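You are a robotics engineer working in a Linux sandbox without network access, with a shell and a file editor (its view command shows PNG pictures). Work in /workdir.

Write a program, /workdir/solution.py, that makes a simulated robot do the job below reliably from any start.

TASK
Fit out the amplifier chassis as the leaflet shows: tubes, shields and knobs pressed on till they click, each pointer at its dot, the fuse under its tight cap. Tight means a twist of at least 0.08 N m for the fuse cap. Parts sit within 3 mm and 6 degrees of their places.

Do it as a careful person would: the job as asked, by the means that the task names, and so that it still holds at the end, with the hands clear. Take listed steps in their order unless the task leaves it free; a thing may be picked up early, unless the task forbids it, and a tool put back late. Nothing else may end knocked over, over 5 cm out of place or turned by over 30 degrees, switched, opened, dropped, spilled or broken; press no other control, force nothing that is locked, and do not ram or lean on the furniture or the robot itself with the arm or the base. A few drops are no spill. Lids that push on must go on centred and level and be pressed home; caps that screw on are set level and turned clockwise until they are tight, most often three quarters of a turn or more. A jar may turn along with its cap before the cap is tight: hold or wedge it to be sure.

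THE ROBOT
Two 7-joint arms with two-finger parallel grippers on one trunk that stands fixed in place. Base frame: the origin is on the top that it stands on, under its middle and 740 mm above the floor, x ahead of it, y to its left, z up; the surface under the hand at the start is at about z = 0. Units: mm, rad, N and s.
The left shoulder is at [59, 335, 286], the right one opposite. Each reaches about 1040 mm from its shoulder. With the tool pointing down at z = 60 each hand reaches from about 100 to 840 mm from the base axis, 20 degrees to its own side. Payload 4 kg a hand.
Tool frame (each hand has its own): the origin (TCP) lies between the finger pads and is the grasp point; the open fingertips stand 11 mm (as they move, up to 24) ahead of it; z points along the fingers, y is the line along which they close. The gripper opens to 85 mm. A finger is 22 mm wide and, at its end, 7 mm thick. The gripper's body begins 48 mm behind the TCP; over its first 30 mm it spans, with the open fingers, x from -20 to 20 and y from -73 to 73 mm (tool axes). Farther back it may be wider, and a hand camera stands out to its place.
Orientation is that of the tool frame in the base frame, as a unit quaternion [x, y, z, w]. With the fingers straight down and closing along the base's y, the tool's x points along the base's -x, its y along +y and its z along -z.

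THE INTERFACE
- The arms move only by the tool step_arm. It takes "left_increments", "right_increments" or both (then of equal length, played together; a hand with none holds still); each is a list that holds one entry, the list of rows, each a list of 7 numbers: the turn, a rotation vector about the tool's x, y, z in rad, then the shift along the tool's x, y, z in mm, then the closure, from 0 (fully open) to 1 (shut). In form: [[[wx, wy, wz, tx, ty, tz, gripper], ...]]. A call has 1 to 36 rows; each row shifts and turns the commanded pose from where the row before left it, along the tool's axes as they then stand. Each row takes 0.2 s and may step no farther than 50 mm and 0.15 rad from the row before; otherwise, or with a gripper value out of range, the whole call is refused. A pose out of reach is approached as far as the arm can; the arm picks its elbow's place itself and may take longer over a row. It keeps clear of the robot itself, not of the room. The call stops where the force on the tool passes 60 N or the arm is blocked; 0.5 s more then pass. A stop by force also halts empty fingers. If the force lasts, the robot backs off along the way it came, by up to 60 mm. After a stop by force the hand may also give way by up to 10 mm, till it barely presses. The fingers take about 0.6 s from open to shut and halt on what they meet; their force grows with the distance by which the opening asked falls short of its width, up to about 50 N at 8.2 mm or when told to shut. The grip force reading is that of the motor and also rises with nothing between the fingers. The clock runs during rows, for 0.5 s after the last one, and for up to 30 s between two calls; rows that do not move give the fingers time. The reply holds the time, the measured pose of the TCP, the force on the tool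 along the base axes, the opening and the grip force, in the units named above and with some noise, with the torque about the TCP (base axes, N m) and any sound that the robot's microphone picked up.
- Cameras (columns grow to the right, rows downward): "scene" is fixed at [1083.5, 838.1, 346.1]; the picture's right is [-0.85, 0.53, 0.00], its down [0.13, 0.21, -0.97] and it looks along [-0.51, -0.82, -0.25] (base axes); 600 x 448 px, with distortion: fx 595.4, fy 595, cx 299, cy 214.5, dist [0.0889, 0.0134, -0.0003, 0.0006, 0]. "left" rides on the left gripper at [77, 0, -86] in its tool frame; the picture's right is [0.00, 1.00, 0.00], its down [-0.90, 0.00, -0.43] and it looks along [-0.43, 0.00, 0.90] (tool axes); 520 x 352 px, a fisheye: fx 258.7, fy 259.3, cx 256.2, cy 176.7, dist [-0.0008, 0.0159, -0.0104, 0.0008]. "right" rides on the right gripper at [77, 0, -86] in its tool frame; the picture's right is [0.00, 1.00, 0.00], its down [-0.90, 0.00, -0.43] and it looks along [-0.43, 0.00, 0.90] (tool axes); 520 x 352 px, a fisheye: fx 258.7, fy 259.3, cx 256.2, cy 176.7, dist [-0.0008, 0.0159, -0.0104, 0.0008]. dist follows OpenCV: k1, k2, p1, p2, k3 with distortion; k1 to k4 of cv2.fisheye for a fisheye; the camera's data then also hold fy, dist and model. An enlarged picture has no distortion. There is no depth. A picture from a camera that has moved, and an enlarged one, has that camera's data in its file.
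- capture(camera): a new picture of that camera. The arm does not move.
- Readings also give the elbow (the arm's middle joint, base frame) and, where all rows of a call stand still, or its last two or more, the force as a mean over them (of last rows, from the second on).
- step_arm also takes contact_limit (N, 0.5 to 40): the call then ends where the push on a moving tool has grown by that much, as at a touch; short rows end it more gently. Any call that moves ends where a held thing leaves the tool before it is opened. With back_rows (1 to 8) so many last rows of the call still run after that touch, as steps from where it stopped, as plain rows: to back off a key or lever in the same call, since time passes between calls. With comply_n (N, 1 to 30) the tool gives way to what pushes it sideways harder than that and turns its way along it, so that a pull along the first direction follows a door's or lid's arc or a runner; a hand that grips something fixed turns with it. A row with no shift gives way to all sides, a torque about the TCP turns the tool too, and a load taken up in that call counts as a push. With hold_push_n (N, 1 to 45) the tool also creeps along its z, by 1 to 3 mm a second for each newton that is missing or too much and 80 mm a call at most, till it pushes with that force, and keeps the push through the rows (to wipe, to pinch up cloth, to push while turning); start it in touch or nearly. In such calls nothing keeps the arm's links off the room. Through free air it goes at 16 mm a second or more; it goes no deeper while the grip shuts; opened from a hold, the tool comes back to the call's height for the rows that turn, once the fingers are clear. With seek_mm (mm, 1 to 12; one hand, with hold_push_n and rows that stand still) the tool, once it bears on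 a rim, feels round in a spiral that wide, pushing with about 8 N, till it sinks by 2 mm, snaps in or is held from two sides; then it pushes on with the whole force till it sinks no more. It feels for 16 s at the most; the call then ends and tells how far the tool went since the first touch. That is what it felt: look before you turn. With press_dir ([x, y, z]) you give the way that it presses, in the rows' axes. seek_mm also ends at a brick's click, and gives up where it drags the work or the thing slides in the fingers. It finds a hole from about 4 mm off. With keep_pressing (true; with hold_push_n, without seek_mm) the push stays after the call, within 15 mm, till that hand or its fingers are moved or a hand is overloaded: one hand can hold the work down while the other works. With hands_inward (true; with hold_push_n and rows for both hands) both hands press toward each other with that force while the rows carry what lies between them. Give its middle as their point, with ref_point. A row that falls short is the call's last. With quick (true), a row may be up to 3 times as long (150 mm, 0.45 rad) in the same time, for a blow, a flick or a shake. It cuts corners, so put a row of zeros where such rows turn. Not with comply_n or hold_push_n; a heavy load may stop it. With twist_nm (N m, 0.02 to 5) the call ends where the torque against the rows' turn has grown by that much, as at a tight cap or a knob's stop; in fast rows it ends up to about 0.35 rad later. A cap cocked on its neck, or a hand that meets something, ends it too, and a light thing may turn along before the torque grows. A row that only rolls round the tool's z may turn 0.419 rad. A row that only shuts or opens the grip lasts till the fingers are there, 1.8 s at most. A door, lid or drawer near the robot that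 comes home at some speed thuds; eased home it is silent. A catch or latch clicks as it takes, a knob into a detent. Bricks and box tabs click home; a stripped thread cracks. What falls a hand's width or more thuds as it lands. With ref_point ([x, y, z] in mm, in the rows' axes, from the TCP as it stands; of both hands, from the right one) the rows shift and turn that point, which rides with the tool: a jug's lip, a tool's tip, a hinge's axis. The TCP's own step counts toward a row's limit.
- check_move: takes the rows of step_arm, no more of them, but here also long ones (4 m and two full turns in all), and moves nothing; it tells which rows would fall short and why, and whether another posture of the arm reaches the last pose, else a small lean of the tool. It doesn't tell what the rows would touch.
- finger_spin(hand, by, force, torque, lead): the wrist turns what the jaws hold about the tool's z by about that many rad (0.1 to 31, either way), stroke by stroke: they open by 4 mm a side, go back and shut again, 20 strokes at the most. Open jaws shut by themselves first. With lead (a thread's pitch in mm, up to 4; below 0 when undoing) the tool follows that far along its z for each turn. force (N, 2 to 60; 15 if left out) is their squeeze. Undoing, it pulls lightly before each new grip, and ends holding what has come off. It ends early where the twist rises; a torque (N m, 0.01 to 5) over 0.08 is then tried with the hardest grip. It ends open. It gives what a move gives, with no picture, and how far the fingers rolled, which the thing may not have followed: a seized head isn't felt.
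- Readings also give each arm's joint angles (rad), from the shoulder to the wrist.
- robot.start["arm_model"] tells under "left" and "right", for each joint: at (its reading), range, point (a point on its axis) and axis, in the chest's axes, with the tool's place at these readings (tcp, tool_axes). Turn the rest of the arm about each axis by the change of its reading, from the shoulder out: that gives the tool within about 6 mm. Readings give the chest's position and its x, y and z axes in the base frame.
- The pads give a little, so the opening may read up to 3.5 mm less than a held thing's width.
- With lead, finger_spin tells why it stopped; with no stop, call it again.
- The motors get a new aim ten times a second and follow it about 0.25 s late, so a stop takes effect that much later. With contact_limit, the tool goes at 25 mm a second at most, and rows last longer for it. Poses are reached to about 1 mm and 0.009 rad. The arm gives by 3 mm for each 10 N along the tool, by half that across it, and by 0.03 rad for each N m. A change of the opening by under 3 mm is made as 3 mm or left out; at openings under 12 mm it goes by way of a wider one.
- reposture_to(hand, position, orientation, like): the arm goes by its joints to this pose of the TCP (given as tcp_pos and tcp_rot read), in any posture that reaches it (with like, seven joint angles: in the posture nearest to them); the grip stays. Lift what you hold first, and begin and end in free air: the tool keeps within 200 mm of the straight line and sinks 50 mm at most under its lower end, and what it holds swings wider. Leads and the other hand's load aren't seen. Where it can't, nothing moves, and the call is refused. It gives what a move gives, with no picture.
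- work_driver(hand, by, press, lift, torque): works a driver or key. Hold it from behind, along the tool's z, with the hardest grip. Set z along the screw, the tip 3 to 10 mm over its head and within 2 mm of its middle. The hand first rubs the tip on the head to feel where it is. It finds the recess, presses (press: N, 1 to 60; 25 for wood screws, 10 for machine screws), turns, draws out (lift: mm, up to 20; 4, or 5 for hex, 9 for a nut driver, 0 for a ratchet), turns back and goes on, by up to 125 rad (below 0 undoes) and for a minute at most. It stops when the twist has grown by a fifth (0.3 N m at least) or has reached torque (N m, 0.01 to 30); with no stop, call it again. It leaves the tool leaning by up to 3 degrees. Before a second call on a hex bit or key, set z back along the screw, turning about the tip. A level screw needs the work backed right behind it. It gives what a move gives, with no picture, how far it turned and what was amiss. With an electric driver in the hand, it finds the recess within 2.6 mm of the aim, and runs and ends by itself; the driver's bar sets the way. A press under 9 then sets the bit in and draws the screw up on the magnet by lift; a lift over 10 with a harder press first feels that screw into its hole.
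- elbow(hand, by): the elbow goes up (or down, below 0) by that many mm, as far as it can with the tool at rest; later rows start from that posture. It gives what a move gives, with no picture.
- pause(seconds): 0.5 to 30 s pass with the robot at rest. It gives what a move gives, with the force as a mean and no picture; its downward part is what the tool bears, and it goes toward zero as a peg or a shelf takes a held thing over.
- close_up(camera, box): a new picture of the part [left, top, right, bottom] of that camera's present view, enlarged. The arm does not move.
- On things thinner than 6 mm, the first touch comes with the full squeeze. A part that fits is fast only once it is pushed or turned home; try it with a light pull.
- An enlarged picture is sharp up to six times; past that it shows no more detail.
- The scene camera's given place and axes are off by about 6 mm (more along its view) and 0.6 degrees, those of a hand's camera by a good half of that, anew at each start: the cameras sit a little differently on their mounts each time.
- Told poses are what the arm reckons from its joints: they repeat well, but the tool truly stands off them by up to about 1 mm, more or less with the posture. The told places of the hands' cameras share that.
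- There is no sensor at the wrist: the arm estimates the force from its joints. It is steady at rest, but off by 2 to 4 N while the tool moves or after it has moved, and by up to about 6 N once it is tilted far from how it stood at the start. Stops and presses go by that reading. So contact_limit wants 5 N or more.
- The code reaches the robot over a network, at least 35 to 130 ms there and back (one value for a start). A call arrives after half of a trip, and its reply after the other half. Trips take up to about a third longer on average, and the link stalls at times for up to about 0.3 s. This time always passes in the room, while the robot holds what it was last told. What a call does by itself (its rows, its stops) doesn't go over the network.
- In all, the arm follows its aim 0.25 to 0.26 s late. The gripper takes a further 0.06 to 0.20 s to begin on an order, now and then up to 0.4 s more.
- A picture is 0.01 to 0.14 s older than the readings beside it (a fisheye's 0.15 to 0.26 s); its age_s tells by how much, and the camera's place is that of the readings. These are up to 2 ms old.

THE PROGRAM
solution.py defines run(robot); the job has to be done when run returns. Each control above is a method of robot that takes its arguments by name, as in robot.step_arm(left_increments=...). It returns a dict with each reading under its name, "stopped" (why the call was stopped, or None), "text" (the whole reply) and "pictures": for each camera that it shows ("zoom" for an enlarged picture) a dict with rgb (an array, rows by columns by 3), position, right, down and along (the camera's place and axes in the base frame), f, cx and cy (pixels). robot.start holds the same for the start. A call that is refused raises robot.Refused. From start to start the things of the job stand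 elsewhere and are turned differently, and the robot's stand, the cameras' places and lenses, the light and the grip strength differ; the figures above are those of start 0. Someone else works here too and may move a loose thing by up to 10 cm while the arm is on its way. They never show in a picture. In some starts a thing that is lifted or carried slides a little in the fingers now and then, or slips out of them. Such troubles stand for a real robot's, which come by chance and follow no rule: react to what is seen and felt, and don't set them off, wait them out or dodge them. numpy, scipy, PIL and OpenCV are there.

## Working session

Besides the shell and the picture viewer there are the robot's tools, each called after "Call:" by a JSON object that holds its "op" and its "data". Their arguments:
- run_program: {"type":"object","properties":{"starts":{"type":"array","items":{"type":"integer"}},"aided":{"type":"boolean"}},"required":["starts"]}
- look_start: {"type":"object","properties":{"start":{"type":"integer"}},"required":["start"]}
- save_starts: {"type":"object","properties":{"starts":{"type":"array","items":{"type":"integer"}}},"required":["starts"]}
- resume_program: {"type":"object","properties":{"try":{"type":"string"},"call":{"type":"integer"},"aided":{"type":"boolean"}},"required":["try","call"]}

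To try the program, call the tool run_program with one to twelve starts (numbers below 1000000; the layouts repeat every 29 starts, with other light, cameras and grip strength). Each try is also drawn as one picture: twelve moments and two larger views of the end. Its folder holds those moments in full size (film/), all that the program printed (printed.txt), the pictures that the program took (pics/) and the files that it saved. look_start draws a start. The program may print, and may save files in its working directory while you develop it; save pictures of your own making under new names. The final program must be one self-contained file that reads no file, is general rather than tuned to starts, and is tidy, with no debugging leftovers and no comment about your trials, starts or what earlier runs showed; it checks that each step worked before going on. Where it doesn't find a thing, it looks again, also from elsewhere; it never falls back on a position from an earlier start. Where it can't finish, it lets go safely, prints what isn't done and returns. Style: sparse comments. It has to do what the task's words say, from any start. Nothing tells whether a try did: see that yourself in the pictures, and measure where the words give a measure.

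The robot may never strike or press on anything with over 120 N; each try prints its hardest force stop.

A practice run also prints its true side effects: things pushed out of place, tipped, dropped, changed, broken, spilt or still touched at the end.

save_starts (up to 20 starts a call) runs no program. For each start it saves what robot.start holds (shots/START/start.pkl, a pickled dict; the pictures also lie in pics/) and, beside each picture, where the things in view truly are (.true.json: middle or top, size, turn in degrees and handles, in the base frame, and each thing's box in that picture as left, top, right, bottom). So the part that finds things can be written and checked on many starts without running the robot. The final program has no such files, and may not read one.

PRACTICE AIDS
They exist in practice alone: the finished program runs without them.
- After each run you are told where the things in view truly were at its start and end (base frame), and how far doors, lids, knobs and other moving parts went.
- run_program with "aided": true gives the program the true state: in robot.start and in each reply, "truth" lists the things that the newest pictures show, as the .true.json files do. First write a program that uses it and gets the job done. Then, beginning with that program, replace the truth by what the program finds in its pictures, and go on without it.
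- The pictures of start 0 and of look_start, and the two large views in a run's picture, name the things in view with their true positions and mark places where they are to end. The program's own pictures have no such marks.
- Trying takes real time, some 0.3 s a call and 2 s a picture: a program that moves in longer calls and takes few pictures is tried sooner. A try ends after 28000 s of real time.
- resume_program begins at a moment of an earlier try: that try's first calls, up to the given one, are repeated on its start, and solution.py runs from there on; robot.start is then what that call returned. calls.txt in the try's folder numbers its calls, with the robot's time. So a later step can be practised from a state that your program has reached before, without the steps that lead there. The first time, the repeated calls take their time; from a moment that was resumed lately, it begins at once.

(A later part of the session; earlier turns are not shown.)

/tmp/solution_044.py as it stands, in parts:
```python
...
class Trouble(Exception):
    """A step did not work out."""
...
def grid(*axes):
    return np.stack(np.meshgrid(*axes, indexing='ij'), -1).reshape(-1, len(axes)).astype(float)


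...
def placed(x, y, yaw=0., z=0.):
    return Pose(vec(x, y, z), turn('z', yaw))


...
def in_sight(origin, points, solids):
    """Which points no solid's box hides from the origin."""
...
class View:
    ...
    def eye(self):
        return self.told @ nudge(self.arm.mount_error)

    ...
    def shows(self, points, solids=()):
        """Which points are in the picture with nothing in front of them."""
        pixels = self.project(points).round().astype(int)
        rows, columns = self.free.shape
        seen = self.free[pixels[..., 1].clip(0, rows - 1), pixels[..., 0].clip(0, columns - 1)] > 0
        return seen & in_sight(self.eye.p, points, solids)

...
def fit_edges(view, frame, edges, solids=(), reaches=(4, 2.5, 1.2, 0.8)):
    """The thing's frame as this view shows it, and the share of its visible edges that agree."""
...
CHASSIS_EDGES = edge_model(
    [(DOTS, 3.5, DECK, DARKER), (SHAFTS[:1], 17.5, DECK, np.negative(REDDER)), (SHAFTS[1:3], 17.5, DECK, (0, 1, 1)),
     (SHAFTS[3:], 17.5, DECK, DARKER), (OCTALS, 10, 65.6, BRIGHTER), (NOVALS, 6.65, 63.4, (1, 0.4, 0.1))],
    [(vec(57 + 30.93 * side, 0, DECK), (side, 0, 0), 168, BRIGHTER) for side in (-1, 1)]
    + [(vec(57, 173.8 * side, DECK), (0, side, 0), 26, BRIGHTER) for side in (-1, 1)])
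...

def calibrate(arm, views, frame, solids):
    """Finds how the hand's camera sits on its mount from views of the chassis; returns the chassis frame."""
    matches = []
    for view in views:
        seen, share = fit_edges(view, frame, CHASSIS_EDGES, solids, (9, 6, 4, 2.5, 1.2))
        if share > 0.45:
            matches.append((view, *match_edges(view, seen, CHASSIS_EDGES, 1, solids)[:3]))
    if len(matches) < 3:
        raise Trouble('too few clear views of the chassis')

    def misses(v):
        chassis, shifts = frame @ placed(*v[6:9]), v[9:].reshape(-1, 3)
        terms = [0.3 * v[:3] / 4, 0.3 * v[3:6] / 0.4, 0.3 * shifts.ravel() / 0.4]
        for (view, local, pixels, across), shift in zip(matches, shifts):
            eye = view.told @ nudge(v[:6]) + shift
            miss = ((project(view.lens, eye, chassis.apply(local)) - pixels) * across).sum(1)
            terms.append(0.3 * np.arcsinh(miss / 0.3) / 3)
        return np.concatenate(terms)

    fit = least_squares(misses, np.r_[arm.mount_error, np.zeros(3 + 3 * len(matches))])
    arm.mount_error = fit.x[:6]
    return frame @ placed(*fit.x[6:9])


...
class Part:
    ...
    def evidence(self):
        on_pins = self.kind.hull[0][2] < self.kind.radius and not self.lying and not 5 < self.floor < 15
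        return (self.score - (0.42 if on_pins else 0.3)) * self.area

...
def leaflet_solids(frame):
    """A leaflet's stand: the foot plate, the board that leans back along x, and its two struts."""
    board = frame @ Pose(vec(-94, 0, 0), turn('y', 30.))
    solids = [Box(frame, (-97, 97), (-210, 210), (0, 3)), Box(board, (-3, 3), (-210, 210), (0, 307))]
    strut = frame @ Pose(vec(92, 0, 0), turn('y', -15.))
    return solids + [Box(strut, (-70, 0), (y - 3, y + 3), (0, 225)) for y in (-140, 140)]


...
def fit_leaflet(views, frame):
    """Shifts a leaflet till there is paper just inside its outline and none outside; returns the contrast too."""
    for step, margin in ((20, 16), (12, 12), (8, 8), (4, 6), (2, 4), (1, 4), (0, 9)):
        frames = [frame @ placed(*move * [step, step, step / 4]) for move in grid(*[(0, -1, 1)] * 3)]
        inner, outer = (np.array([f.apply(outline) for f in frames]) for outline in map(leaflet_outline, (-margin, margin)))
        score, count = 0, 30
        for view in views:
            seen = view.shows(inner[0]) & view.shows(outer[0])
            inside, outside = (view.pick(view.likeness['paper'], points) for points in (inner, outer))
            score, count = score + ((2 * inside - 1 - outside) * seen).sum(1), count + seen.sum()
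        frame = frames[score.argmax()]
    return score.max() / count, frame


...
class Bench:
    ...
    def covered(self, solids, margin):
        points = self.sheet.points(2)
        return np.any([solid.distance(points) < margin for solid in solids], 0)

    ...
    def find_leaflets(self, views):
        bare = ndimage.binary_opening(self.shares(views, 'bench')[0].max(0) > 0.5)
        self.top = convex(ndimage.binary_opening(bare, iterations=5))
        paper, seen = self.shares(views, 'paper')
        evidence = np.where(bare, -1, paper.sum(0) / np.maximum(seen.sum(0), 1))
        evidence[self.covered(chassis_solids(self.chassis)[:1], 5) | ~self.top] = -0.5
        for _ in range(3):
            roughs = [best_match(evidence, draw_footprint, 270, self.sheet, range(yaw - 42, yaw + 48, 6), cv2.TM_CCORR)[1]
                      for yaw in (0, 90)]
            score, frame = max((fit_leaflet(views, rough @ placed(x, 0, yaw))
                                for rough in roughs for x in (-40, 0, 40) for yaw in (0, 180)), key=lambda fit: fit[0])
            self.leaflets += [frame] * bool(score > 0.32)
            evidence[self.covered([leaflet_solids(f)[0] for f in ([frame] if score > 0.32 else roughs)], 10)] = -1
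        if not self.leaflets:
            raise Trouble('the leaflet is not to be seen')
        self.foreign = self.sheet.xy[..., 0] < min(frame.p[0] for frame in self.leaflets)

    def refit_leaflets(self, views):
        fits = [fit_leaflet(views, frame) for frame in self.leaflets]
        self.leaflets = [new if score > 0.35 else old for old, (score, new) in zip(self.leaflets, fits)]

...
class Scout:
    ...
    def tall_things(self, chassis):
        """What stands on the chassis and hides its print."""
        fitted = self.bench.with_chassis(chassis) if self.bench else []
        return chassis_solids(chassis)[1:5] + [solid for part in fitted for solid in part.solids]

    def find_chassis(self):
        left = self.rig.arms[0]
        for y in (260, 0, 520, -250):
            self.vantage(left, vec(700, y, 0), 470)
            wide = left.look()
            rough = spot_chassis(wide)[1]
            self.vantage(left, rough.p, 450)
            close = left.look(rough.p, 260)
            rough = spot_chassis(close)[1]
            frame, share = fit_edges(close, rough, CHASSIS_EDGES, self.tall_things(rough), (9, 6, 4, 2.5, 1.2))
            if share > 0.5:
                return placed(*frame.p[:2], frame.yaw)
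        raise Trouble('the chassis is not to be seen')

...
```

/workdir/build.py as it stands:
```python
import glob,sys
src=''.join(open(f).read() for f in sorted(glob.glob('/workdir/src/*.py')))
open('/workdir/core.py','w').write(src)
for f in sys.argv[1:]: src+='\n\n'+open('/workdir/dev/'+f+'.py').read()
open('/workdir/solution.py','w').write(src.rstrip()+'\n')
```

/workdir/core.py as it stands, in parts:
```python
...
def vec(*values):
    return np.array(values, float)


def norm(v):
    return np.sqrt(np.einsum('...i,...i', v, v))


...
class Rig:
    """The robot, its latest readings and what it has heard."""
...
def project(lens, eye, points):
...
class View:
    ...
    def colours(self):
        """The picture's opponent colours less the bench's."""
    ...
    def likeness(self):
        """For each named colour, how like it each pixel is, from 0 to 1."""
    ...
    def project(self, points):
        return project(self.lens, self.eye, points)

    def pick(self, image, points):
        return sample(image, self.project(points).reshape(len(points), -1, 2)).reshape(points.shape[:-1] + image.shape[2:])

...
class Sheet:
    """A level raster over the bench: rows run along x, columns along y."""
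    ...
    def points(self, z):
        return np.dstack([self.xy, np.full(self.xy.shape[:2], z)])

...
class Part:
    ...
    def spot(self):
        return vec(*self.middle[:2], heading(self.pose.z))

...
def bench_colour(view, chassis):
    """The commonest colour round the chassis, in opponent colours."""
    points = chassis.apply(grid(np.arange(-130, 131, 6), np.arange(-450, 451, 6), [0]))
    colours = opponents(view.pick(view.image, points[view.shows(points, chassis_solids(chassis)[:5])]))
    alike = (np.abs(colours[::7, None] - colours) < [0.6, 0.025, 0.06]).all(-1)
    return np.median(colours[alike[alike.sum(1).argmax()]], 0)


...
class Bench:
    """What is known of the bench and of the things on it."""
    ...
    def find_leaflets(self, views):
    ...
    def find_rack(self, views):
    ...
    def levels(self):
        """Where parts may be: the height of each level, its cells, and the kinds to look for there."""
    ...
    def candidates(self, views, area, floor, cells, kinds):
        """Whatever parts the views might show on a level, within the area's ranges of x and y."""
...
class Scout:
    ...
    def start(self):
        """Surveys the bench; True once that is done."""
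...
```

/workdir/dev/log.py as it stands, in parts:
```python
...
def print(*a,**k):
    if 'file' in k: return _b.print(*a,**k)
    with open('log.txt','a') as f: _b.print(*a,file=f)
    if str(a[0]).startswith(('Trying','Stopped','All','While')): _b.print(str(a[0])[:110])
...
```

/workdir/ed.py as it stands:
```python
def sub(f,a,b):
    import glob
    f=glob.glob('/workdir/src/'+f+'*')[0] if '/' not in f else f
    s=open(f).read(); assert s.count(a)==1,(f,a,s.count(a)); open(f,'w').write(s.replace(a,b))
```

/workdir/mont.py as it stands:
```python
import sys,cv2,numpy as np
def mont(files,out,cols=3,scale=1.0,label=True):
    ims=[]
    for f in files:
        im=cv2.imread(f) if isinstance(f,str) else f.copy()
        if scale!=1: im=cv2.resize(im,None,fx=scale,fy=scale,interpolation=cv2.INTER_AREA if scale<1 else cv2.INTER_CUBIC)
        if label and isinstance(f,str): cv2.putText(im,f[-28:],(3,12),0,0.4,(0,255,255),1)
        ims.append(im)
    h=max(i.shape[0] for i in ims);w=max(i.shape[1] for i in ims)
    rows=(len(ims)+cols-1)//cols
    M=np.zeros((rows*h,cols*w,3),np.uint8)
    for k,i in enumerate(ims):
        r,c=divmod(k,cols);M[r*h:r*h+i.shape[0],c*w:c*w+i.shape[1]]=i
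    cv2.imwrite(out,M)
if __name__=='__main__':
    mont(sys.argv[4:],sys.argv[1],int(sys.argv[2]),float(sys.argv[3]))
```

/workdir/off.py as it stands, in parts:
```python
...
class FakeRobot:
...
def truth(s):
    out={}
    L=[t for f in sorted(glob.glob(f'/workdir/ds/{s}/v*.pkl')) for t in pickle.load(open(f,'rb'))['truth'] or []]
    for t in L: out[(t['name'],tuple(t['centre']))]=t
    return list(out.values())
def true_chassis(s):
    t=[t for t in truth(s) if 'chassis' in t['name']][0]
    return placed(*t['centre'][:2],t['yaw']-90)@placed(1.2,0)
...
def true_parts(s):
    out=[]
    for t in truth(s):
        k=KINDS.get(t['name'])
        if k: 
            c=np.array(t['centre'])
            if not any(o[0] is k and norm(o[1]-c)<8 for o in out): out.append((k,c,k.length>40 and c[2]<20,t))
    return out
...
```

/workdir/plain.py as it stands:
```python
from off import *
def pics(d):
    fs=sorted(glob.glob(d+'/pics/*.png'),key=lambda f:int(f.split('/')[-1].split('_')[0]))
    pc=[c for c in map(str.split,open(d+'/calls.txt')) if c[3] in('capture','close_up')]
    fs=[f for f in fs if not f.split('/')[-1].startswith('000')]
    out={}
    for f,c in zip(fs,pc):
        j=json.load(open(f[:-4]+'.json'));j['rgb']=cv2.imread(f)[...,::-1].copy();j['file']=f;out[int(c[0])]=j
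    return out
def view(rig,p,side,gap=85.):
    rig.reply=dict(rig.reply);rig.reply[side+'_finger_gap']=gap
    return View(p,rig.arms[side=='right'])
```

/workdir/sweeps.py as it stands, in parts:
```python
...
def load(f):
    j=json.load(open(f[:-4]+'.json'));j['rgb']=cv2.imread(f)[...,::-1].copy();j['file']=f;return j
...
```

```bash
cd /workdir && export OMP_NUM_THREADS=1 OPENBLAS_NUM_THREADS=1 && cat > t87.py <<'E'
from off import *
for s in range(29):
    T=truth(s);C=true_chassis(s)
    L=sorted({(t['name'][:4],*np.round(t['centre'][:2]).astype(int).tolist()) for t in T if 'leaflet' in t['name']})
    st=sorted(glob.glob(f'runs/0*_start{s}/s0*.pkl'))
    est=[np.round(p[:2]).astype(int).tolist() for p,R in pickle.load(open(st[-1],'rb'))['leaflets']] if st else None
    lo=min(p[0] for p in est) if est else 0
    print(s,C.p[:2].round(),est,[round(float(norm(np.array(p)-C.p[:2]))) for p in est or []],[(k.name,c[:2].round().tolist(),round(c[0]-lo)) for k,c,l,t in true_parts(s) if c[0]<lo+60])
E
python3 t87.py
```

```text
0 [651.  20.] [[421, -479]] [550] [('tube shield', [480.0, 364.0], 59)]
1 [635. 459.] [[374, -30], [409, 497]] [554, 229] [('tube shield', [349.0, 778.0], -25)]
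2 [671.  44.] [[424, -478], [418, 62]] [578, 254] []
3 [576. 520.] [[373, 23], [348, 572]] [537, 234] []
4 [701.  70.] [[472, -429], [459, 12]] [549, 249] []
5 [651.  20.] [[421, -478], [424, 48]] [549, 229] [('tube shield', [425.0, 329.0], 4)]
6 [647. 416.] [[423, -78], [408, 372]] [542, 243] [('tube shield', [465.0, 735.0], 57)]
7 [746.  72.] [[473, -429], [450, 95]] [571, 297] [('tube shield', [455.0, 386.0], 5)]
8 [644. 419.] [[423, -78], [399, 471]] [544, 251] [('tube shield', [446.0, 788.0], 47)]
9 [651. 356.] [[423, -130], [417, 405]] [537, 239] [('tube shield', [429.0, 773.0], 12)]
10 [617.  24.] [[422, -478], [398, 71]] [539, 224] [('tube shield', [456.0, 360.0], 58)]
11 [701.  70.] [[472, -428], [454, 108]] [548, 250] [('tube shield', [509.0, 369.0], 55), ('tube shield', [505.0, 448.0], 51)]
12 [698.  13.] [[422, -479], [399, 81]] [564, 307] [('tube shield', [398.0, 402.0], -1)]
13 [609. 413.] [[423, -79], [397, 483]] [526, 223] []
14 [701.  70.] [[472, -429], [449, 193]] [549, 281] []
15 [588. 476.] [[373, -29], [362, 549]] [549, 238] [('tube shield', [395.0, 831.0], 33)]
16 [714.  28.] [[422, -481], [398, 69]] [587, 319] []
17 [666.  83.] [[472, -429], [449, 148]] [548, 227] [('tube shield', [463.0, 429.0], 14)]
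18 [649.  26.] [[423, -479], [401, 70]] [553, 252] []
19 [650. 368.] [[424, -131], [401, 418]] [548, 254] []
20 [667.  73.] [[472, -429], [454, 119]] [539, 218] [('tube shield', [503.0, 397.0], 49)]
21 [690.   6.] [[423, -478], [409, 69]] [553, 288] [('power tube', [412.0, -216.0], 3)]
22 [701.  70.] [[472, -428], [447, 121]] [548, 259] [('tube shield', [439.0, 381.0], -8)]
23 [754. 401.] [[472, -79], [458, 476]] [557, 306] []
24 [627.  11.] [[424, -480], [408, 91]] [531, 233] []
25 [679.  -0.] [[421, -479], [396, 72]] [544, 292] [('tube shield', [367.0, 334.0], -29)]
26 [668. 480.] [[374, -30], [346, 521]] [589, 325] []
27 [638. 457.] [[373, -29], [348, 554]] [554, 306] []
28 [557. 520.] [[373, 21], [348, 572]] [532, 215] []
```

```bash
cd /workdir && cat src/45_parts.py
```

```text
# ---------------------------------------------------------------- the loose parts
# A part's frame: origin under its foot, z along its axis, x along the pointer.


@dataclass(frozen=True, eq=False)
class Kind:
    """Hull: (from z, to z, radius). Skin: (z, radius, colour up to there). Waist: (from z, to z, width) for the pads."""
    name: str
    count: int
    hull: tuple
    skin: tuple
    waist: tuple
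    droop: float = 0.

    @property
    def length(self):
        return self.hull[-1][1]

    @property
    def radius(self):
        return max(r for _, _, r in self.hull)

    @property
    def short(self):
        return self.length < 30

    @property
    def colour(self):
        return self.skin[-1][2]

    def middle_height(self, tilt):
        return self.radius - 0.3 * self.droop if tilt == 90 else self.length / 2

    @cache
    def probes(self, pitch):
        """Points over the opaque skin, the same just clear of the hull, normals scaled by area, and colours."""
        probes = []
        for (z0, r0, _), (z1, r1, colour) in zip(self.skin, self.skin[1:]):
            rings = int(np.hypot(z1 - z0, r1 - r0) / pitch + 1) if colour else 0
            for a in (np.arange(rings) + 0.5) / max(rings, 1):
                r, z = r0 + a * (r1 - r0), z0 + a * (z1 - z0)
                count = max(int(2 * np.pi * r / pitch + 1), 6)
                hull = max(radius for low, high, radius in self.hull if low <= z <= high)
                for way in toward((np.arange(count) + a * rings / 2) * 360 / count):
                    normal = ((z1 - z0) * way - (r1 - r0) * UP) * 2 * np.pi * r / (rings * count)
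                    beside = z * UP + (r if z0 == z1 else hull) * way + 3.5 * unit(normal)
                    probes.append((z * UP + r * way, beside, normal, colour))
        return [np.array(column) for column in zip(*probes)]


def octal(name, count, length, base):
    return Kind(name, count, ((0, 10, 10), (10, 32, 16.5), (32, length - 9, 15), (length - 9, length, 11)),
                ((0, 0, None), (0, 9, 'metal'), (10, 9, 'metal'), (10, 16.5, base), (32, 16.5, base), (32, 9, base),
                 (41, 9, None), (length - 17, 9, 'black'), (length - 10, 13, None), (length - 1, 8, 'metal'),
                 (length - 1, 0, 'metal')), (35, length - 9, 30), 2.)


def knob(colour, count):
    return Kind(f'{colour} knob', count, ((0, 4, 14), (4, 19, 12)),
                ((0, 3.2, None), (0, 14, colour), (3.5, 14, colour), (4, 11.7, colour), (19, 11, colour), (19, 0, colour)),
                (6, 19, 23), 6.)


RECTIFIER, POWER = octal('rectifier tube', 1, 76, 'brown'), octal('power tube', 2, 88, 'black')
PREAMP = Kind('preamp tube', 3, ((0, 7, 6.5), (7, 48, 11), (48, 55, 8)),
              ((0, 0, None), (0, 6, 'metal'), (6, 6, 'metal'), (13, 6.5, None), (39, 6.5, 'black'), (41.5, 9.5, None),
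               (51, 6.5, 'metal'), (51, 0, 'metal')), (8, 48, 22))
SHIELD = Kind('tube shield', 3, ((0, 63, 15),),
              ((0, 12, None), (0, 15, 'blue'), (9, 15, 'blue'), (9, 13.5, 'blue'), (60, 13.5, 'blue'),
               (63, 11, 'blue'), (63, 6, 'blue')), (0, 62, 30))
FUSE = Kind('fuse', 1, ((0, 32, 3.2),), ((0, 3, None), (32, 3, 'paper'), (32, 0, 'paper')), (0, 32, 6))
CAP = Kind('fuse cap', 1, ((0, 24, 13),),
           ((0, 7.5, None), (0, 13, 'black'), (24, 13, 'black'), (24, 0, 'black')), (0, 24, 26))
KNOBS = RED, BLACK, CREAM = knob('red', 1), knob('black', 2), knob('cream', 1)


def agreement(views, kind, poses, pitch, solids=None):
    """How much more its colours show inside the part's outline than outside, at each pose; and its area.

    With solids, the poses lie close together and what is hidden at the first is left out.
    """
    points, beside, normals, colours = kind.probes(pitch)
    sums, whole = np.zeros((2, 2, len(poses.p))), 0
    for view in views:
        eyes = poses.inverse().apply(view.eye.p[None])
        facing = (unit(eyes - points) * unit(normals)).sum(-1)
        whole = np.maximum(whole, np.maximum(facing, 0) @ norm(normals))
        for total, spots, weights in zip(sums, (points, beside), (facing, 1 - 3 * np.abs(facing))):
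            used = weights.max(0) > 0
            if solids is not None:
                used &= view.shows(poses[0].apply(spots), solids)
            if used.any():
                weights = np.maximum(weights[:, used], 0) * norm(normals[used])
                pixels = view.project(poses.apply(spots[used]))
                like = np.zeros(weights.shape)
                for colour in set(colours[used]):
                    like[:, colours[used] == colour] = sample(view.likeness[colour], pixels[:, colours[used] == colour])
                weights *= sample(view.free, pixels)
                total += [(weights * like).sum(1), weights.sum(1)]
    inside, outside = sums[:, 0] / (sums[:, 1] + 10)
    return (inside - outside) * np.minimum(sums[0, 1] / (0.7 * whole), 1), whole


def resting(kind, spots, tilt, floor=0.):
    """Poses of a part with its middle over the spots (x, y, yaw): upright, lying or upside down at tilt 0, 90, 180."""
    R = turn('z', spots[:, 2]) @ turn('y', tilt + kind.droop * (tilt == 90))
    middles = np.c_[spots[:, :2], np.full(len(spots), floor + kind.middle_height(tilt))]
    return Pose(middles - kind.length / 2 * R[..., 2], R)


@dataclass(eq=False)
class Part:
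    kind: Kind
    pose: Pose
    score: float = 0.
    area: float = 0.
    certainty: float = 0.

    @property
    def tilt(self):
        return 90 - 90 * round(self.pose.z[2])

    @property
    def lying(self):
        return self.tilt == 90

    @property
    def middle(self):
        return self.pose.at(0, 0, self.kind.length / 2)

    @property
    def spot(self):
        return vec(*self.middle[:2], heading(self.pose.z))

    @property
    def floor(self):
        return self.middle[2] - self.kind.middle_height(self.tilt)

    @property
    def evidence(self):
        on_pins = self.kind.hull[0][2] < self.kind.radius and not self.lying and not 5 < self.floor < 15
        return (self.score - (0.42 if on_pins else 0.3)) * self.area

    @property
    def solids(self):
        return [Rod(self.pose, r, (z0, z1)) for z0, z1, r in self.kind.hull]

    @property
    def balls(self):
        count = int(self.kind.length / self.kind.radius) + 1
        heights = np.linspace(0.7 * self.kind.radius, self.kind.length - 0.7 * self.kind.radius, count)
        return self.pose.apply(heights[:, None] * UP), np.full(count, float(self.kind.radius))

    def overlaps(self, other):
        axis = self.pose.apply(np.linspace(5, self.kind.length - 5, 9)[:, None] * UP)
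        return min(solid.distance(axis).min() for solid in other.solids) < 0.4 * self.kind.radius


def fit_part(views, kind, spot, tilt, solids, steps=(4, 2), floor=0.):
    """The part's best pose near the spot (x, y, yaw)."""
    for step in steps:
        moves = step * grid((0, -1, 1), (0, -1, 1), (0, -1.5, 1.5) if tilt == 90 else [0])
        for _ in range(4):
            poses = resting(kind, spot + moves, tilt, floor)
            scores, areas = agreement(views, kind, poses, 1 + 1.2 * step, solids)
            best = scores.argmax()
            spot = spot + moves[best]
            if best == 0 or scores[best] < 0.12:
                break
        if scores[best] < 0.15:
            break
    return Part(kind, poses[best], scores[best], areas[best])


def spot_parts(views, kind, tilt, seeds, floor):
    """Spots (x, y, yaw) among the seeds at which a view seems to show such a part."""
    yaws = np.arange(0, 360 if tilt == 90 else 1, 15)
    spots = np.c_[np.repeat(seeds, len(yaws), 0), np.tile(yaws, len(seeds))]
    scores = np.concatenate([agreement(views, kind, resting(kind, some, tilt, floor), 10)[0]
                             for some in np.array_split(spots, len(spots) // 1000 + 1)])
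    found = []
    while scores.max() > 0.17 and len(found) < 9:
        found.append(spots[scores.argmax()])
        scores[(norm(spots[:, :2] - found[-1][:2]) < 20) & (np.abs(wrap(spots[:, 2] - found[-1][2], 180)) < 40)] = 0
    return found


def doubt(views, fuse):
    """What to take off a stray fuse's score: pale edges look much like it, but they run on past its ends."""
    beyond = fuse.pose @ Pose(vec(-29, 29)[:, None] * UP, np.tile(np.eye(3), (2, 1, 1)))
    return 0.2 + fuse.lying * max(agreement(views, FUSE, beyond, 3)[0].max(), 0)


def edge_field(image, faint):
    """At each pixel, the doubled direction of its edge as a vector that is 1 long where the edge is clear."""
    dx, dy = np.gradient(cv2.GaussianBlur(image.astype(np.float32), (0, 0), 0.8).reshape(*image.shape[:2], -1), axis=(0, 1))
    field = np.stack([(dx * dx - dy * dy).sum(-1), 2 * (dx * dy).sum(-1)], -1)
    return field / ((dx * dx + dy * dy).sum(-1, keepdims=True) + faint ** 2)


def traced(views, kind, point, tilt, floor):
    """A short part near the point, placed and scored by how well the edges in the views follow its outline."""
    level, yaws = floor + kind.middle_height(tilt), np.arange(0, 360 if tilt == 90 else 1, 6.)
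    poses = resting(kind, np.c_[np.tile(point[:2], (len(yaws), 1)), yaws], tilt, floor)
    rings = poses.apply(np.concatenate([z * UP + r * toward(np.arange(0, 360, 10.)) for z, r, _ in kind.skin]))
    sheet, matches = Sheet(*(point[:2, None] + vec(-34, 34.1)), 0.5), np.zeros((len(yaws), 33, 33))
    for view in views:
        eye, points = view.eye.p, sheet.points(level)
        field = edge_field(view.pick(view.colours, points) * [1, 3, 1.5], 0.022) * view.pick(view.free, points)[..., None]
        flat = eye + (rings - eye) * (level - eye[2]) / (rings[..., 2:] - eye[2]) - point
        for match, pose, ring in zip(matches, poses, (32 * (flat[..., 1::-1] + 26)).astype(np.int32)):
            mask = np.zeros((105, 105), np.uint8)
            for first in range(0, len(ring) - 36, 36):
                cv2.fillConvexPoly(mask, cv2.convexHull(ring[first:first + 72]), 255, cv2.LINE_AA, 4)
            if unit(pose.p - eye) @ pose.z > 0.3:
                cv2.fillConvexPoly(mask, ring[:36], 0, cv2.LINE_AA, 4)
            outline = edge_field(mask, 90)
            fit = cv2.matchTemplate(field, outline, cv2.TM_CCORR) / norm(outline).sum()
            match += (fit + cv2.dilate(fit, np.ones((3, 3)))) / (2 * len(views))
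    best, *cell = np.unravel_index(matches.argmax(), matches.shape)
    return Part(kind, poses[best] + 0.5 * vec(cell[0] - 16, cell[1] - 16, 0), matches.max() - 0.15, 600.)


def pointer(views, part):
    """The contrast and the heading of the stripe on a part's top."""
    angles, contrast, count = np.arange(0, 360, 4), 0, 0
    points = part.middle + part.kind.length / 2 * UP + toward(angles)[:, None] * np.arange(3., 9.)[:, None]
    for view in views:
        if view.shows(points).all():
            light = view.pick(view.colours[..., 0], points).mean(1)
            contrast, count = contrast + light - np.median(light), count + 1
    contrast = ndimage.gaussian_filter1d((-1 if part.kind is CREAM else 1) * (contrast + 0. * angles), 2, mode='wrap')
    return contrast.max() / max(count, 1), angles[contrast.argmax()]


def pointer_turn(views, knob):
    """By how much the stripe on a knob runs off the way that its pose says; 0 if no view shows it clearly."""
    rs, xs, turns = np.arange(3, 7.6, 0.25), np.arange(-3.5, 3.51, 0.1), []
    points = knob.pose.apply(grid(rs, xs, [knob.kind.length])).reshape(len(rs), len(xs), 3)
    for view in views:
        light = view.pick(view.colours[..., 0], points) * (-1 if knob.kind is CREAM else 1)
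        light -= np.percentile(light, 30, 1)[:, None]
        weights = np.maximum(light - 0.4 * light.max(1)[:, None], 1e-9)
        middles = weights @ xs / weights.sum(1)
        line = np.polyfit(rs, middles, 1)
        if light.max(1).min() > 0.15 and np.std(middles - np.polyval(line, rs)) < 0.1:
            turns.append(np.degrees(np.arctan(line[0])))
    return np.mean(turns) if turns else 0.


def strip(view, part, zs, xs):
    """Points over a part's outline: along its axis, and across it as the view sees it."""
    across = unit(np.cross(part.pose.z, view.eye.p - part.middle))
    return part.pose.apply(zs[:, None] * UP)[:, None] + xs[:, None] * across


def shield_rightness(view, part):
    """How much wider a lying shield looks at its foot than at its top."""
    zs = vec(3, 5, 7, 56, 58, 60)
    points = strip(view, part, zs, np.arange(-17.5, 17.6, 0.5))
    return view.pick(view.likeness['blue'], points).sum(1) @ np.sign(30 - zs) / 240


def preamp_rightness(view, part):
    """How well a lying preamp tube shows its outline this way round, with striped pins at its foot."""
    zs, xs = np.arange(-12, 66.1, 0.5), np.arange(-12, 12.1, 0.5)
    points, slant = strip(view, part, zs, xs), abs(unit(view.eye.p - part.middle) @ part.pose.z)
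    rings = [(z, 5.8, 0.7) for z in range(8)] + [(z, 6, 1) for z in range(15, 38)] + [(13, 9.5, 1), (39, 9.5, 1)] \
        + [(z, 9.7 - 0.32 * (z - 42), 1) for z in range(42, 51)]
    outline = np.max([cover * (np.hypot((zs[16:-16, None] - z) / (0.6 + slant * r), xs / r) < 1) for z, r, cover in rings], 0)
    match = cv2.matchTemplate(view.pick(view.likeness['metal'], points), outline.astype(np.float32), cv2.TM_CCOEFF_NORMED)
    pins = view.pick(view.colours[..., 0], points[match.argmax() + 10:][:9]).mean(0)
    stripes = np.median(np.abs(pins - ndimage.gaussian_filter1d(pins, 1.5))[np.abs(xs) <= 6])
    return match.max() + 0.04 * np.log(stripes + 0.004)


def power_rightness(view, part):
    """How much a lying power tube stands out from the ground where its opaque base should be."""
    points = strip(view, part, np.arange(15., 28, 2), vec(-20.5, -13.5, 13.5, 20.5))
    colours = view.pick(view.colours, points) * [1, 4, 1.5]
    return norm(colours[:, ::3] - colours[:, 1:3]).mean()


def refine(views, part, solids):
    """Sets a part's pose as finely as close views allow."""
    rightness = part.lying and {SHIELD: shield_rightness, PREAMP: preamp_rightness, POWER: power_rightness}.get(part.kind)
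    steps = (0.,) if part.kind.short and part.tilt else (2, 1, 0.5)
    fits = [fit_part(views, part.kind, part.spot + [0, 0, flip], part.tilt, solids, steps, part.floor)
            for flip in (0, 180)[:1 + part.lying]]
    if rightness:
        zs, xs = np.arange(-10., part.kind.length + 11), part.kind.radius * vec(-1.2, 0, 1.2)
        whole = [view for view in views if view.shows(strip(view, part, zs, xs)).all()]
        part.certainty += sum(rightness(view, fits[0]) - rightness(view, fits[1]) for view in whole)
    part.pose, part.certainty = fits[-int(part.certainty < 0)].pose, abs(part.certainty)
    if part.kind in KNOBS and not part.tilt:
        part.pose = placed(*part.pose.p[:2], pointer(views, part)[1], part.pose.p[2])
        part.pose = part.pose @ placed(0, 0, pointer_turn(views, part))


def octal_kind(views, pose, solids):
    """Tells the two large tubes apart by the colour of the base."""
    ways = toward(np.arange(0, 360, 10.))
    points = pose.apply(np.concatenate([16.2 * ways + z * UP for z in (20, 26, 32)]))
    normals, brown, total = np.tile(ways @ pose.R.T, (3, 1)), 0, 0
    for view in views:
        weights = np.maximum((unit(view.eye.p - points) * normals).sum(1) - 0.05, 0) * view.shows(points, solids)
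        brown, total = brown + weights @ view.pick(view.likeness['brown'], points), total + weights.sum()
    return RECTIFIER if brown > 0.3 * total else POWER
```

```bash
cd /workdir && export OMP_NUM_THREADS=1 OPENBLAS_NUM_THREADS=1 && python3 - <<'E'
from ed import sub
sub('40','''    for view in views:
        seen, share = fit_edges(view, frame, CHASSIS_EDGES, solids, (9, 6, 4, 2.5, 1.2))
        if share > 0.45:
''','''    for view in views:
        seen, share = fit_chassis(view, frame, solids)
        if share > 0.45:
''')
sub('40','''def calibrate(arm, views, frame, solids):
''','''def fit_chassis(view, rough, solids):
    """The chassis as a camera shows it that may sit well off its told place, and the share of edges that agree."""
    fits = []
    for x, y in grid((0, -8, 8), (0, -8, 8)):
        fits.append(fit_edges(view, rough @ placed(x, y), CHASSIS_EDGES, solids, (9, 6, 4, 2.5, 1.2)))
        if fits[-1][1] > 0.8:
            break
    return max(fits, key=lambda fit: fit[1])


def calibrate(arm, views, frame, solids):
''')
sub('70','''fit_edges(close, rough, CHASSIS_EDGES, self.tall_things(rough), (9, 6, 4, 2.5, 1.2))''','''fit_chassis(close, rough, self.tall_things(rough))''')
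sub('50','''(1, 4), (0, 9)):''','''(1, 4), (0, 14)):''')
sub('50','''        score, count = 0, 30
        for view in views:
            seen = view.shows(inner[0]) & view.shows(outer[0])
''','''        score, count, own = 0, 30, [] if step else leaflet_solids(frame)
        for view in views:
            seen = view.shows(inner[0]) & view.shows(outer[0]) & in_sight(view.eye.p, 2 * outer[0] - view.eye.p, own)
''')
sub('50','''        if not self.leaflets:
            raise Trouble('the leaflet is not to be seen')
        self.foreign = self.sheet.xy[..., 0] < min(frame.p[0] for frame in self.leaflets)
''','''        if not any(norm(frame.p - self.chassis.p) < 440 for frame in self.leaflets):
            raise Trouble('the leaflet by the chassis is not to be seen')
        self.foreign = self.sheet.xy[..., 0] < min(frame.p[0] for frame in self.leaflets) - 40
''')
sub('50','''            self.leaflets += [frame] * bool(score > 0.32)
            evidence[self.covered([leaflet_solids(f)[0] for f in ([frame] if score > 0.32 else roughs)], 10)] = -1
''','''            self.leaflets += [frame] * bool(score > 0.3)
            evidence[self.covered([leaflet_solids(f)[0] for f in ([frame] if score > 0.3 else roughs)], 10)] = -1
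''')
sub('50','''new if score > 0.35 else old''','''new if score > 0.42 else old''')
E
python3 build.py && diff -r src /tmp/src_044; python3 t82.py
```

```text
diff -r src/40_chassis.py /tmp/src_044/40_chassis.py
52,61d51
< def fit_chassis(view, rough, solids):
<     """The chassis as a camera shows it that may sit well off its told place, and the share of edges that agree."""
<     fits = []
<     for x, y in grid((0, -8, 8), (0, -8, 8)):
<         fits.append(fit_edges(view, rough @ placed(x, y), CHASSIS_EDGES, solids, (9, 6, 4, 2.5, 1.2)))
<         if fits[-1][1] > 0.8:
<             break
<     return max(fits, key=lambda fit: fit[1])
< 
< 
66c56
<         seen, share = fit_chassis(view, frame, solids)
---
>         seen, share = fit_edges(view, frame, CHASSIS_EDGES, solids, (9, 6, 4, 2.5, 1.2))
diff -r src/50_bench.py /tmp/src_044/50_bench.py
47c47
<     for step, margin in ((20, 16), (12, 12), (8, 8), (4, 6), (2, 4), (1, 4), (0, 14)):
---
>     for step, margin in ((20, 16), (12, 12), (8, 8), (4, 6), (2, 4), (1, 4), (0, 9)):
50c50
<         score, count, own = 0, 30, [] if step else leaflet_solids(frame)
---
>         score, count = 0, 30
52c52
<             seen = view.shows(inner[0]) & view.shows(outer[0]) & in_sight(view.eye.p, 2 * outer[0] - view.eye.p, own)
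---
>             seen = view.shows(inner[0]) & view.shows(outer[0])
150,154c150,154
<             self.leaflets += [frame] * bool(score > 0.3)
<             evidence[self.covered([leaflet_solids(f)[0] for f in ([frame] if score > 0.3 else roughs)], 10)] = -1
<         if not any(norm(frame.p - self.chassis.p) < 440 for frame in self.leaflets):
<             raise Trouble('the leaflet by the chassis is not to be seen')
<         self.foreign = self.sheet.xy[..., 0] < min(frame.p[0] for frame in self.leaflets) - 40
---
>             self.leaflets += [frame] * bool(score > 0.32)
>             evidence[self.covered([leaflet_solids(f)[0] for f in ([frame] if score > 0.32 else roughs)], 10)] = -1
>         if not self.leaflets:
>             raise Trouble('the leaflet is not to be seen')
>         self.foreign = self.sheet.xy[..., 0] < min(frame.p[0] for frame in self.leaflets)
158c158
<         self.leaflets = [new if score > 0.42 else old for old, (score, new) in zip(self.leaflets, fits)]
---
>         self.leaflets = [new if score > 0.35 else old for old, (score, new) in zip(self.leaflets, fits)]
diff -r src/70_survey.py /tmp/src_044/70_survey.py
73c73
<             frame, share = fit_chassis(close, rough, self.tall_things(rough))
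---
>             frame, share = fit_edges(close, rough, CHASSIS_EDGES, self.tall_things(rough), (9, 6, 4, 2.5, 1.2))
[ 4.72  0.05 -0.27]
[ 4.94  0.07 -0.29]
[(array([ 419.72, -476.38,    0.  ]), np.float64(-0.24999999999999967), np.float64(0.7866895982435533)), (array([401.44,  70.65,   0.  ]), np.float64(-179.5), np.float64(0.49001705186049827))]
[(array([ 1.91, -0.06,  0.  ]), np.float64(1.3806529301306014)), (array([ 0.67, -0.53,  0.  ]), np.float64(1.632575954378144))] [array([-0.78, -3.36, -4.51,  0.27,  0.05,  0.  ]), array([ 1.35,  0.01,  3.39, -0.32, -0.13, -0.11])]
[(array([ 422.72, -478.41,    0.  ]), np.float64(-0.4999999999999996), np.float64(0.7803595860799154)), (array([408.42,  68.72,   0.  ]), np.float64(180.0), np.float64(0.6049215493081999))]
tube shield [494. 364.  15.] 90 0.8 False
tube shield [554. 258.  15.] 90 0.79 False
tube shield [560. 350.  15.] 90 0.77 False
power tube [ 410. -212.   16.] 90 0.75 False
red knob [626. 354.  10.] 0 0.76 False
cream knob [546. 160.  10.] 0 0.72 False
preamp tube [ 684. -400.   11.] 90 0.78 False
fuse cap [774. 324.  12.] 0 0.69 False
black knob [768. 400.  10.] 0 0.67 False
black knob [690. 228.  10.] 0 0.66 False
preamp tube [ 570. -242.   11.] 90 0.64 False
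preamp tube [ 719. -226.   40.] 0 0.63 False
preamp tube [ 721. -284.   40.] 0 0.57 False
power tube [ 576. -336.   44.] 0 0.51 False
fuse [ 762. -253.   22.] 0 0.58 False
```

View /workdir/v/m.png

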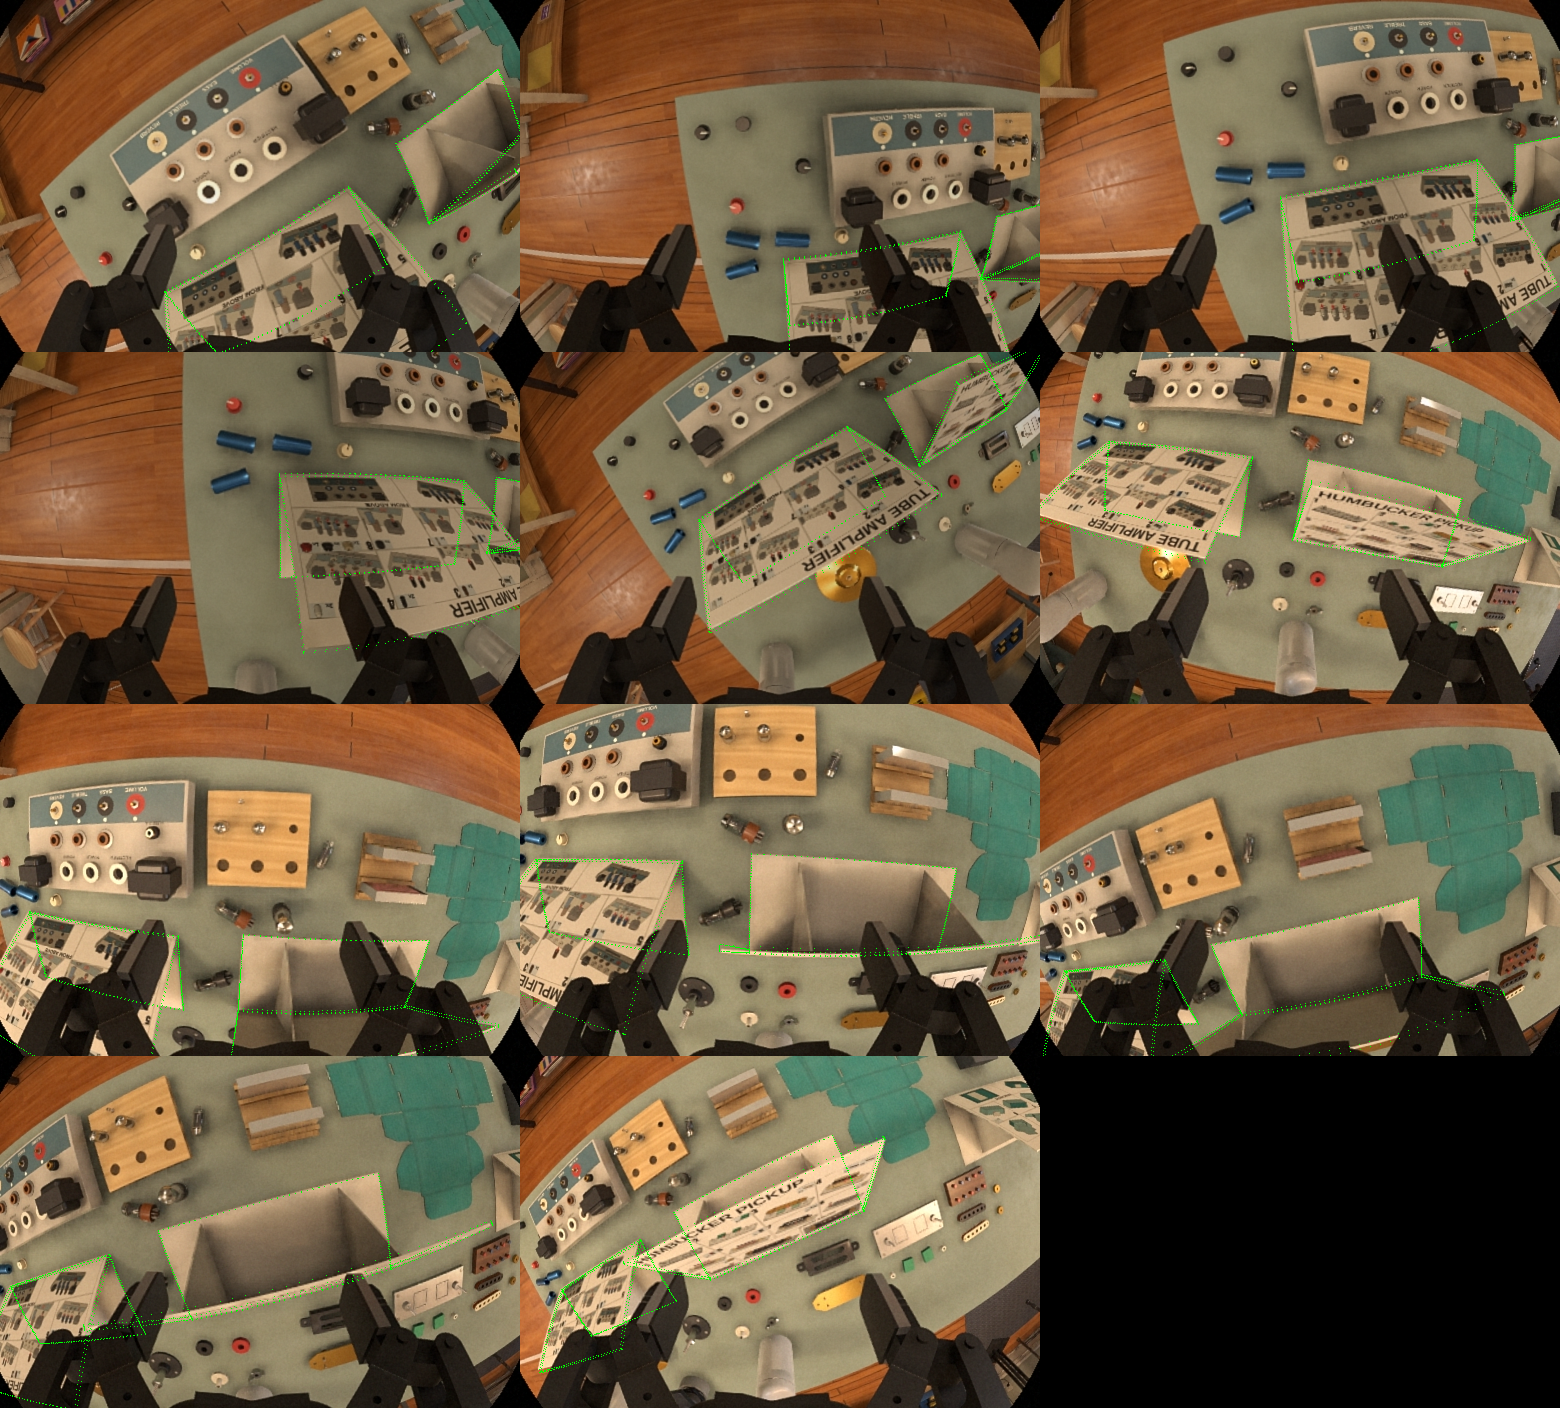

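```bash
cd /workdir && export OMP_NUM_THREADS=1 OPENBLAS_NUM_THREADS=1 && cat > t88.py <<'E'
from plain import *
rig=Rig(FakeRobot(pickle.load(open('shots/1007/start.pkl','rb'))));P=pics('runs/046_start1007');C=true_chassis(21)
rig.arms[0].mount_error=vec(-0.78, -3.36, -4.51,  0.27,  0.05,  0.);rig.arms[1].mount_error=vec(1.35,  0.01,  3.39, -0.32, -0.13, -0.11)
for a in rig.arms:
    c=13 if a.side=='left' else 33
    a.bench_colour=bench_colour(view(rig,P[c],a.side),C)
rows=[]
for lo,mid,hi in((13,30,52),(154,170,193)):
    b=Bench(C@placed(1,0))
    V=[view(rig,P[c],'left' if c<mid else 'right') for c in P if lo<=c<=hi]
    wide=[v for v in V if v.lens.get('model')];close=[v for v in V if not v.lens.get('model')]
    b.find_leaflets(wide);b.find_rack(close)
    for lv in b.levels():
        for p in sorted(b.candidates(close,((500,640),(-380,-180)),*lv),key=lambda p:-p.evidence)[:10]: print(p.kind.name,p.spot.round(),p.tilt,round(p.score,2),round(p.evidence))
    print()
    for name in ('rgb','brown','metal'):
        ims=[]
        for v in close[3:]:
            S=Sheet((500,630),(-380,-190),0.55).points(14)
            im=v.pick(v.image[...,::-1].copy(),S) if name=='rgb' else np.dstack([v.pick(v.likeness[name],S)*255]*3)
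            ims.append(im.astype('u1'))
        rows.append(np.hstack(ims))
    v=close[4];q=v.project(vec(560,-272,30)[None])[0].astype(int);print(v.colours[q[1],q[0]])
cv2.imwrite('v/m.png',np.vstack(rows))
E
python3 t88.py
```

```text
rectifier tube [ 566. -256.   66.] 90 0.62 488
preamp tube [ 570. -244.   60.] 90 0.67 213
preamp tube [ 570. -242.   60.] 90 0.63 193
preamp tube [ 570. -242.   51.] 90 0.62 187
preamp tube [ 574. -236. -117.] 90 0.6 173
preamp tube [ 574. -236. -117.] 90 0.58 161
preamp tube [ 576. -234. -135.] 90 0.54 137
rectifier tube [ 554. -284. -105.] 90 0.36 98
black knob [ 576. -232.    0.] 0 0.42 86
fuse cap [ 576. -232.    0.] 0 0.38 58

[-0.29  0.43 -0.36]
rectifier tube [ 566. -254.   63.] 90 0.64 517
preamp tube [ 570. -242.   60.] 90 0.64 194
preamp tube [ 574. -236. -120.] 90 0.6 174
rectifier tube [ 556. -286. -105.] 90 0.4 155
power tube [ 576. -336.    0.] 0 0.52 152
black knob [ 578. -232.    0.] 0 0.41 76
preamp tube [ 578. -230.   36.] 90 0.42 71
preamp tube [ 578. -232. -153.] 90 0.42 70
fuse cap [ 576. -234.    0.] 0 0.38 57
red knob [ 556. -268.    0.] 0 0.36 40

[-0.18  0.36 -0.28]
```

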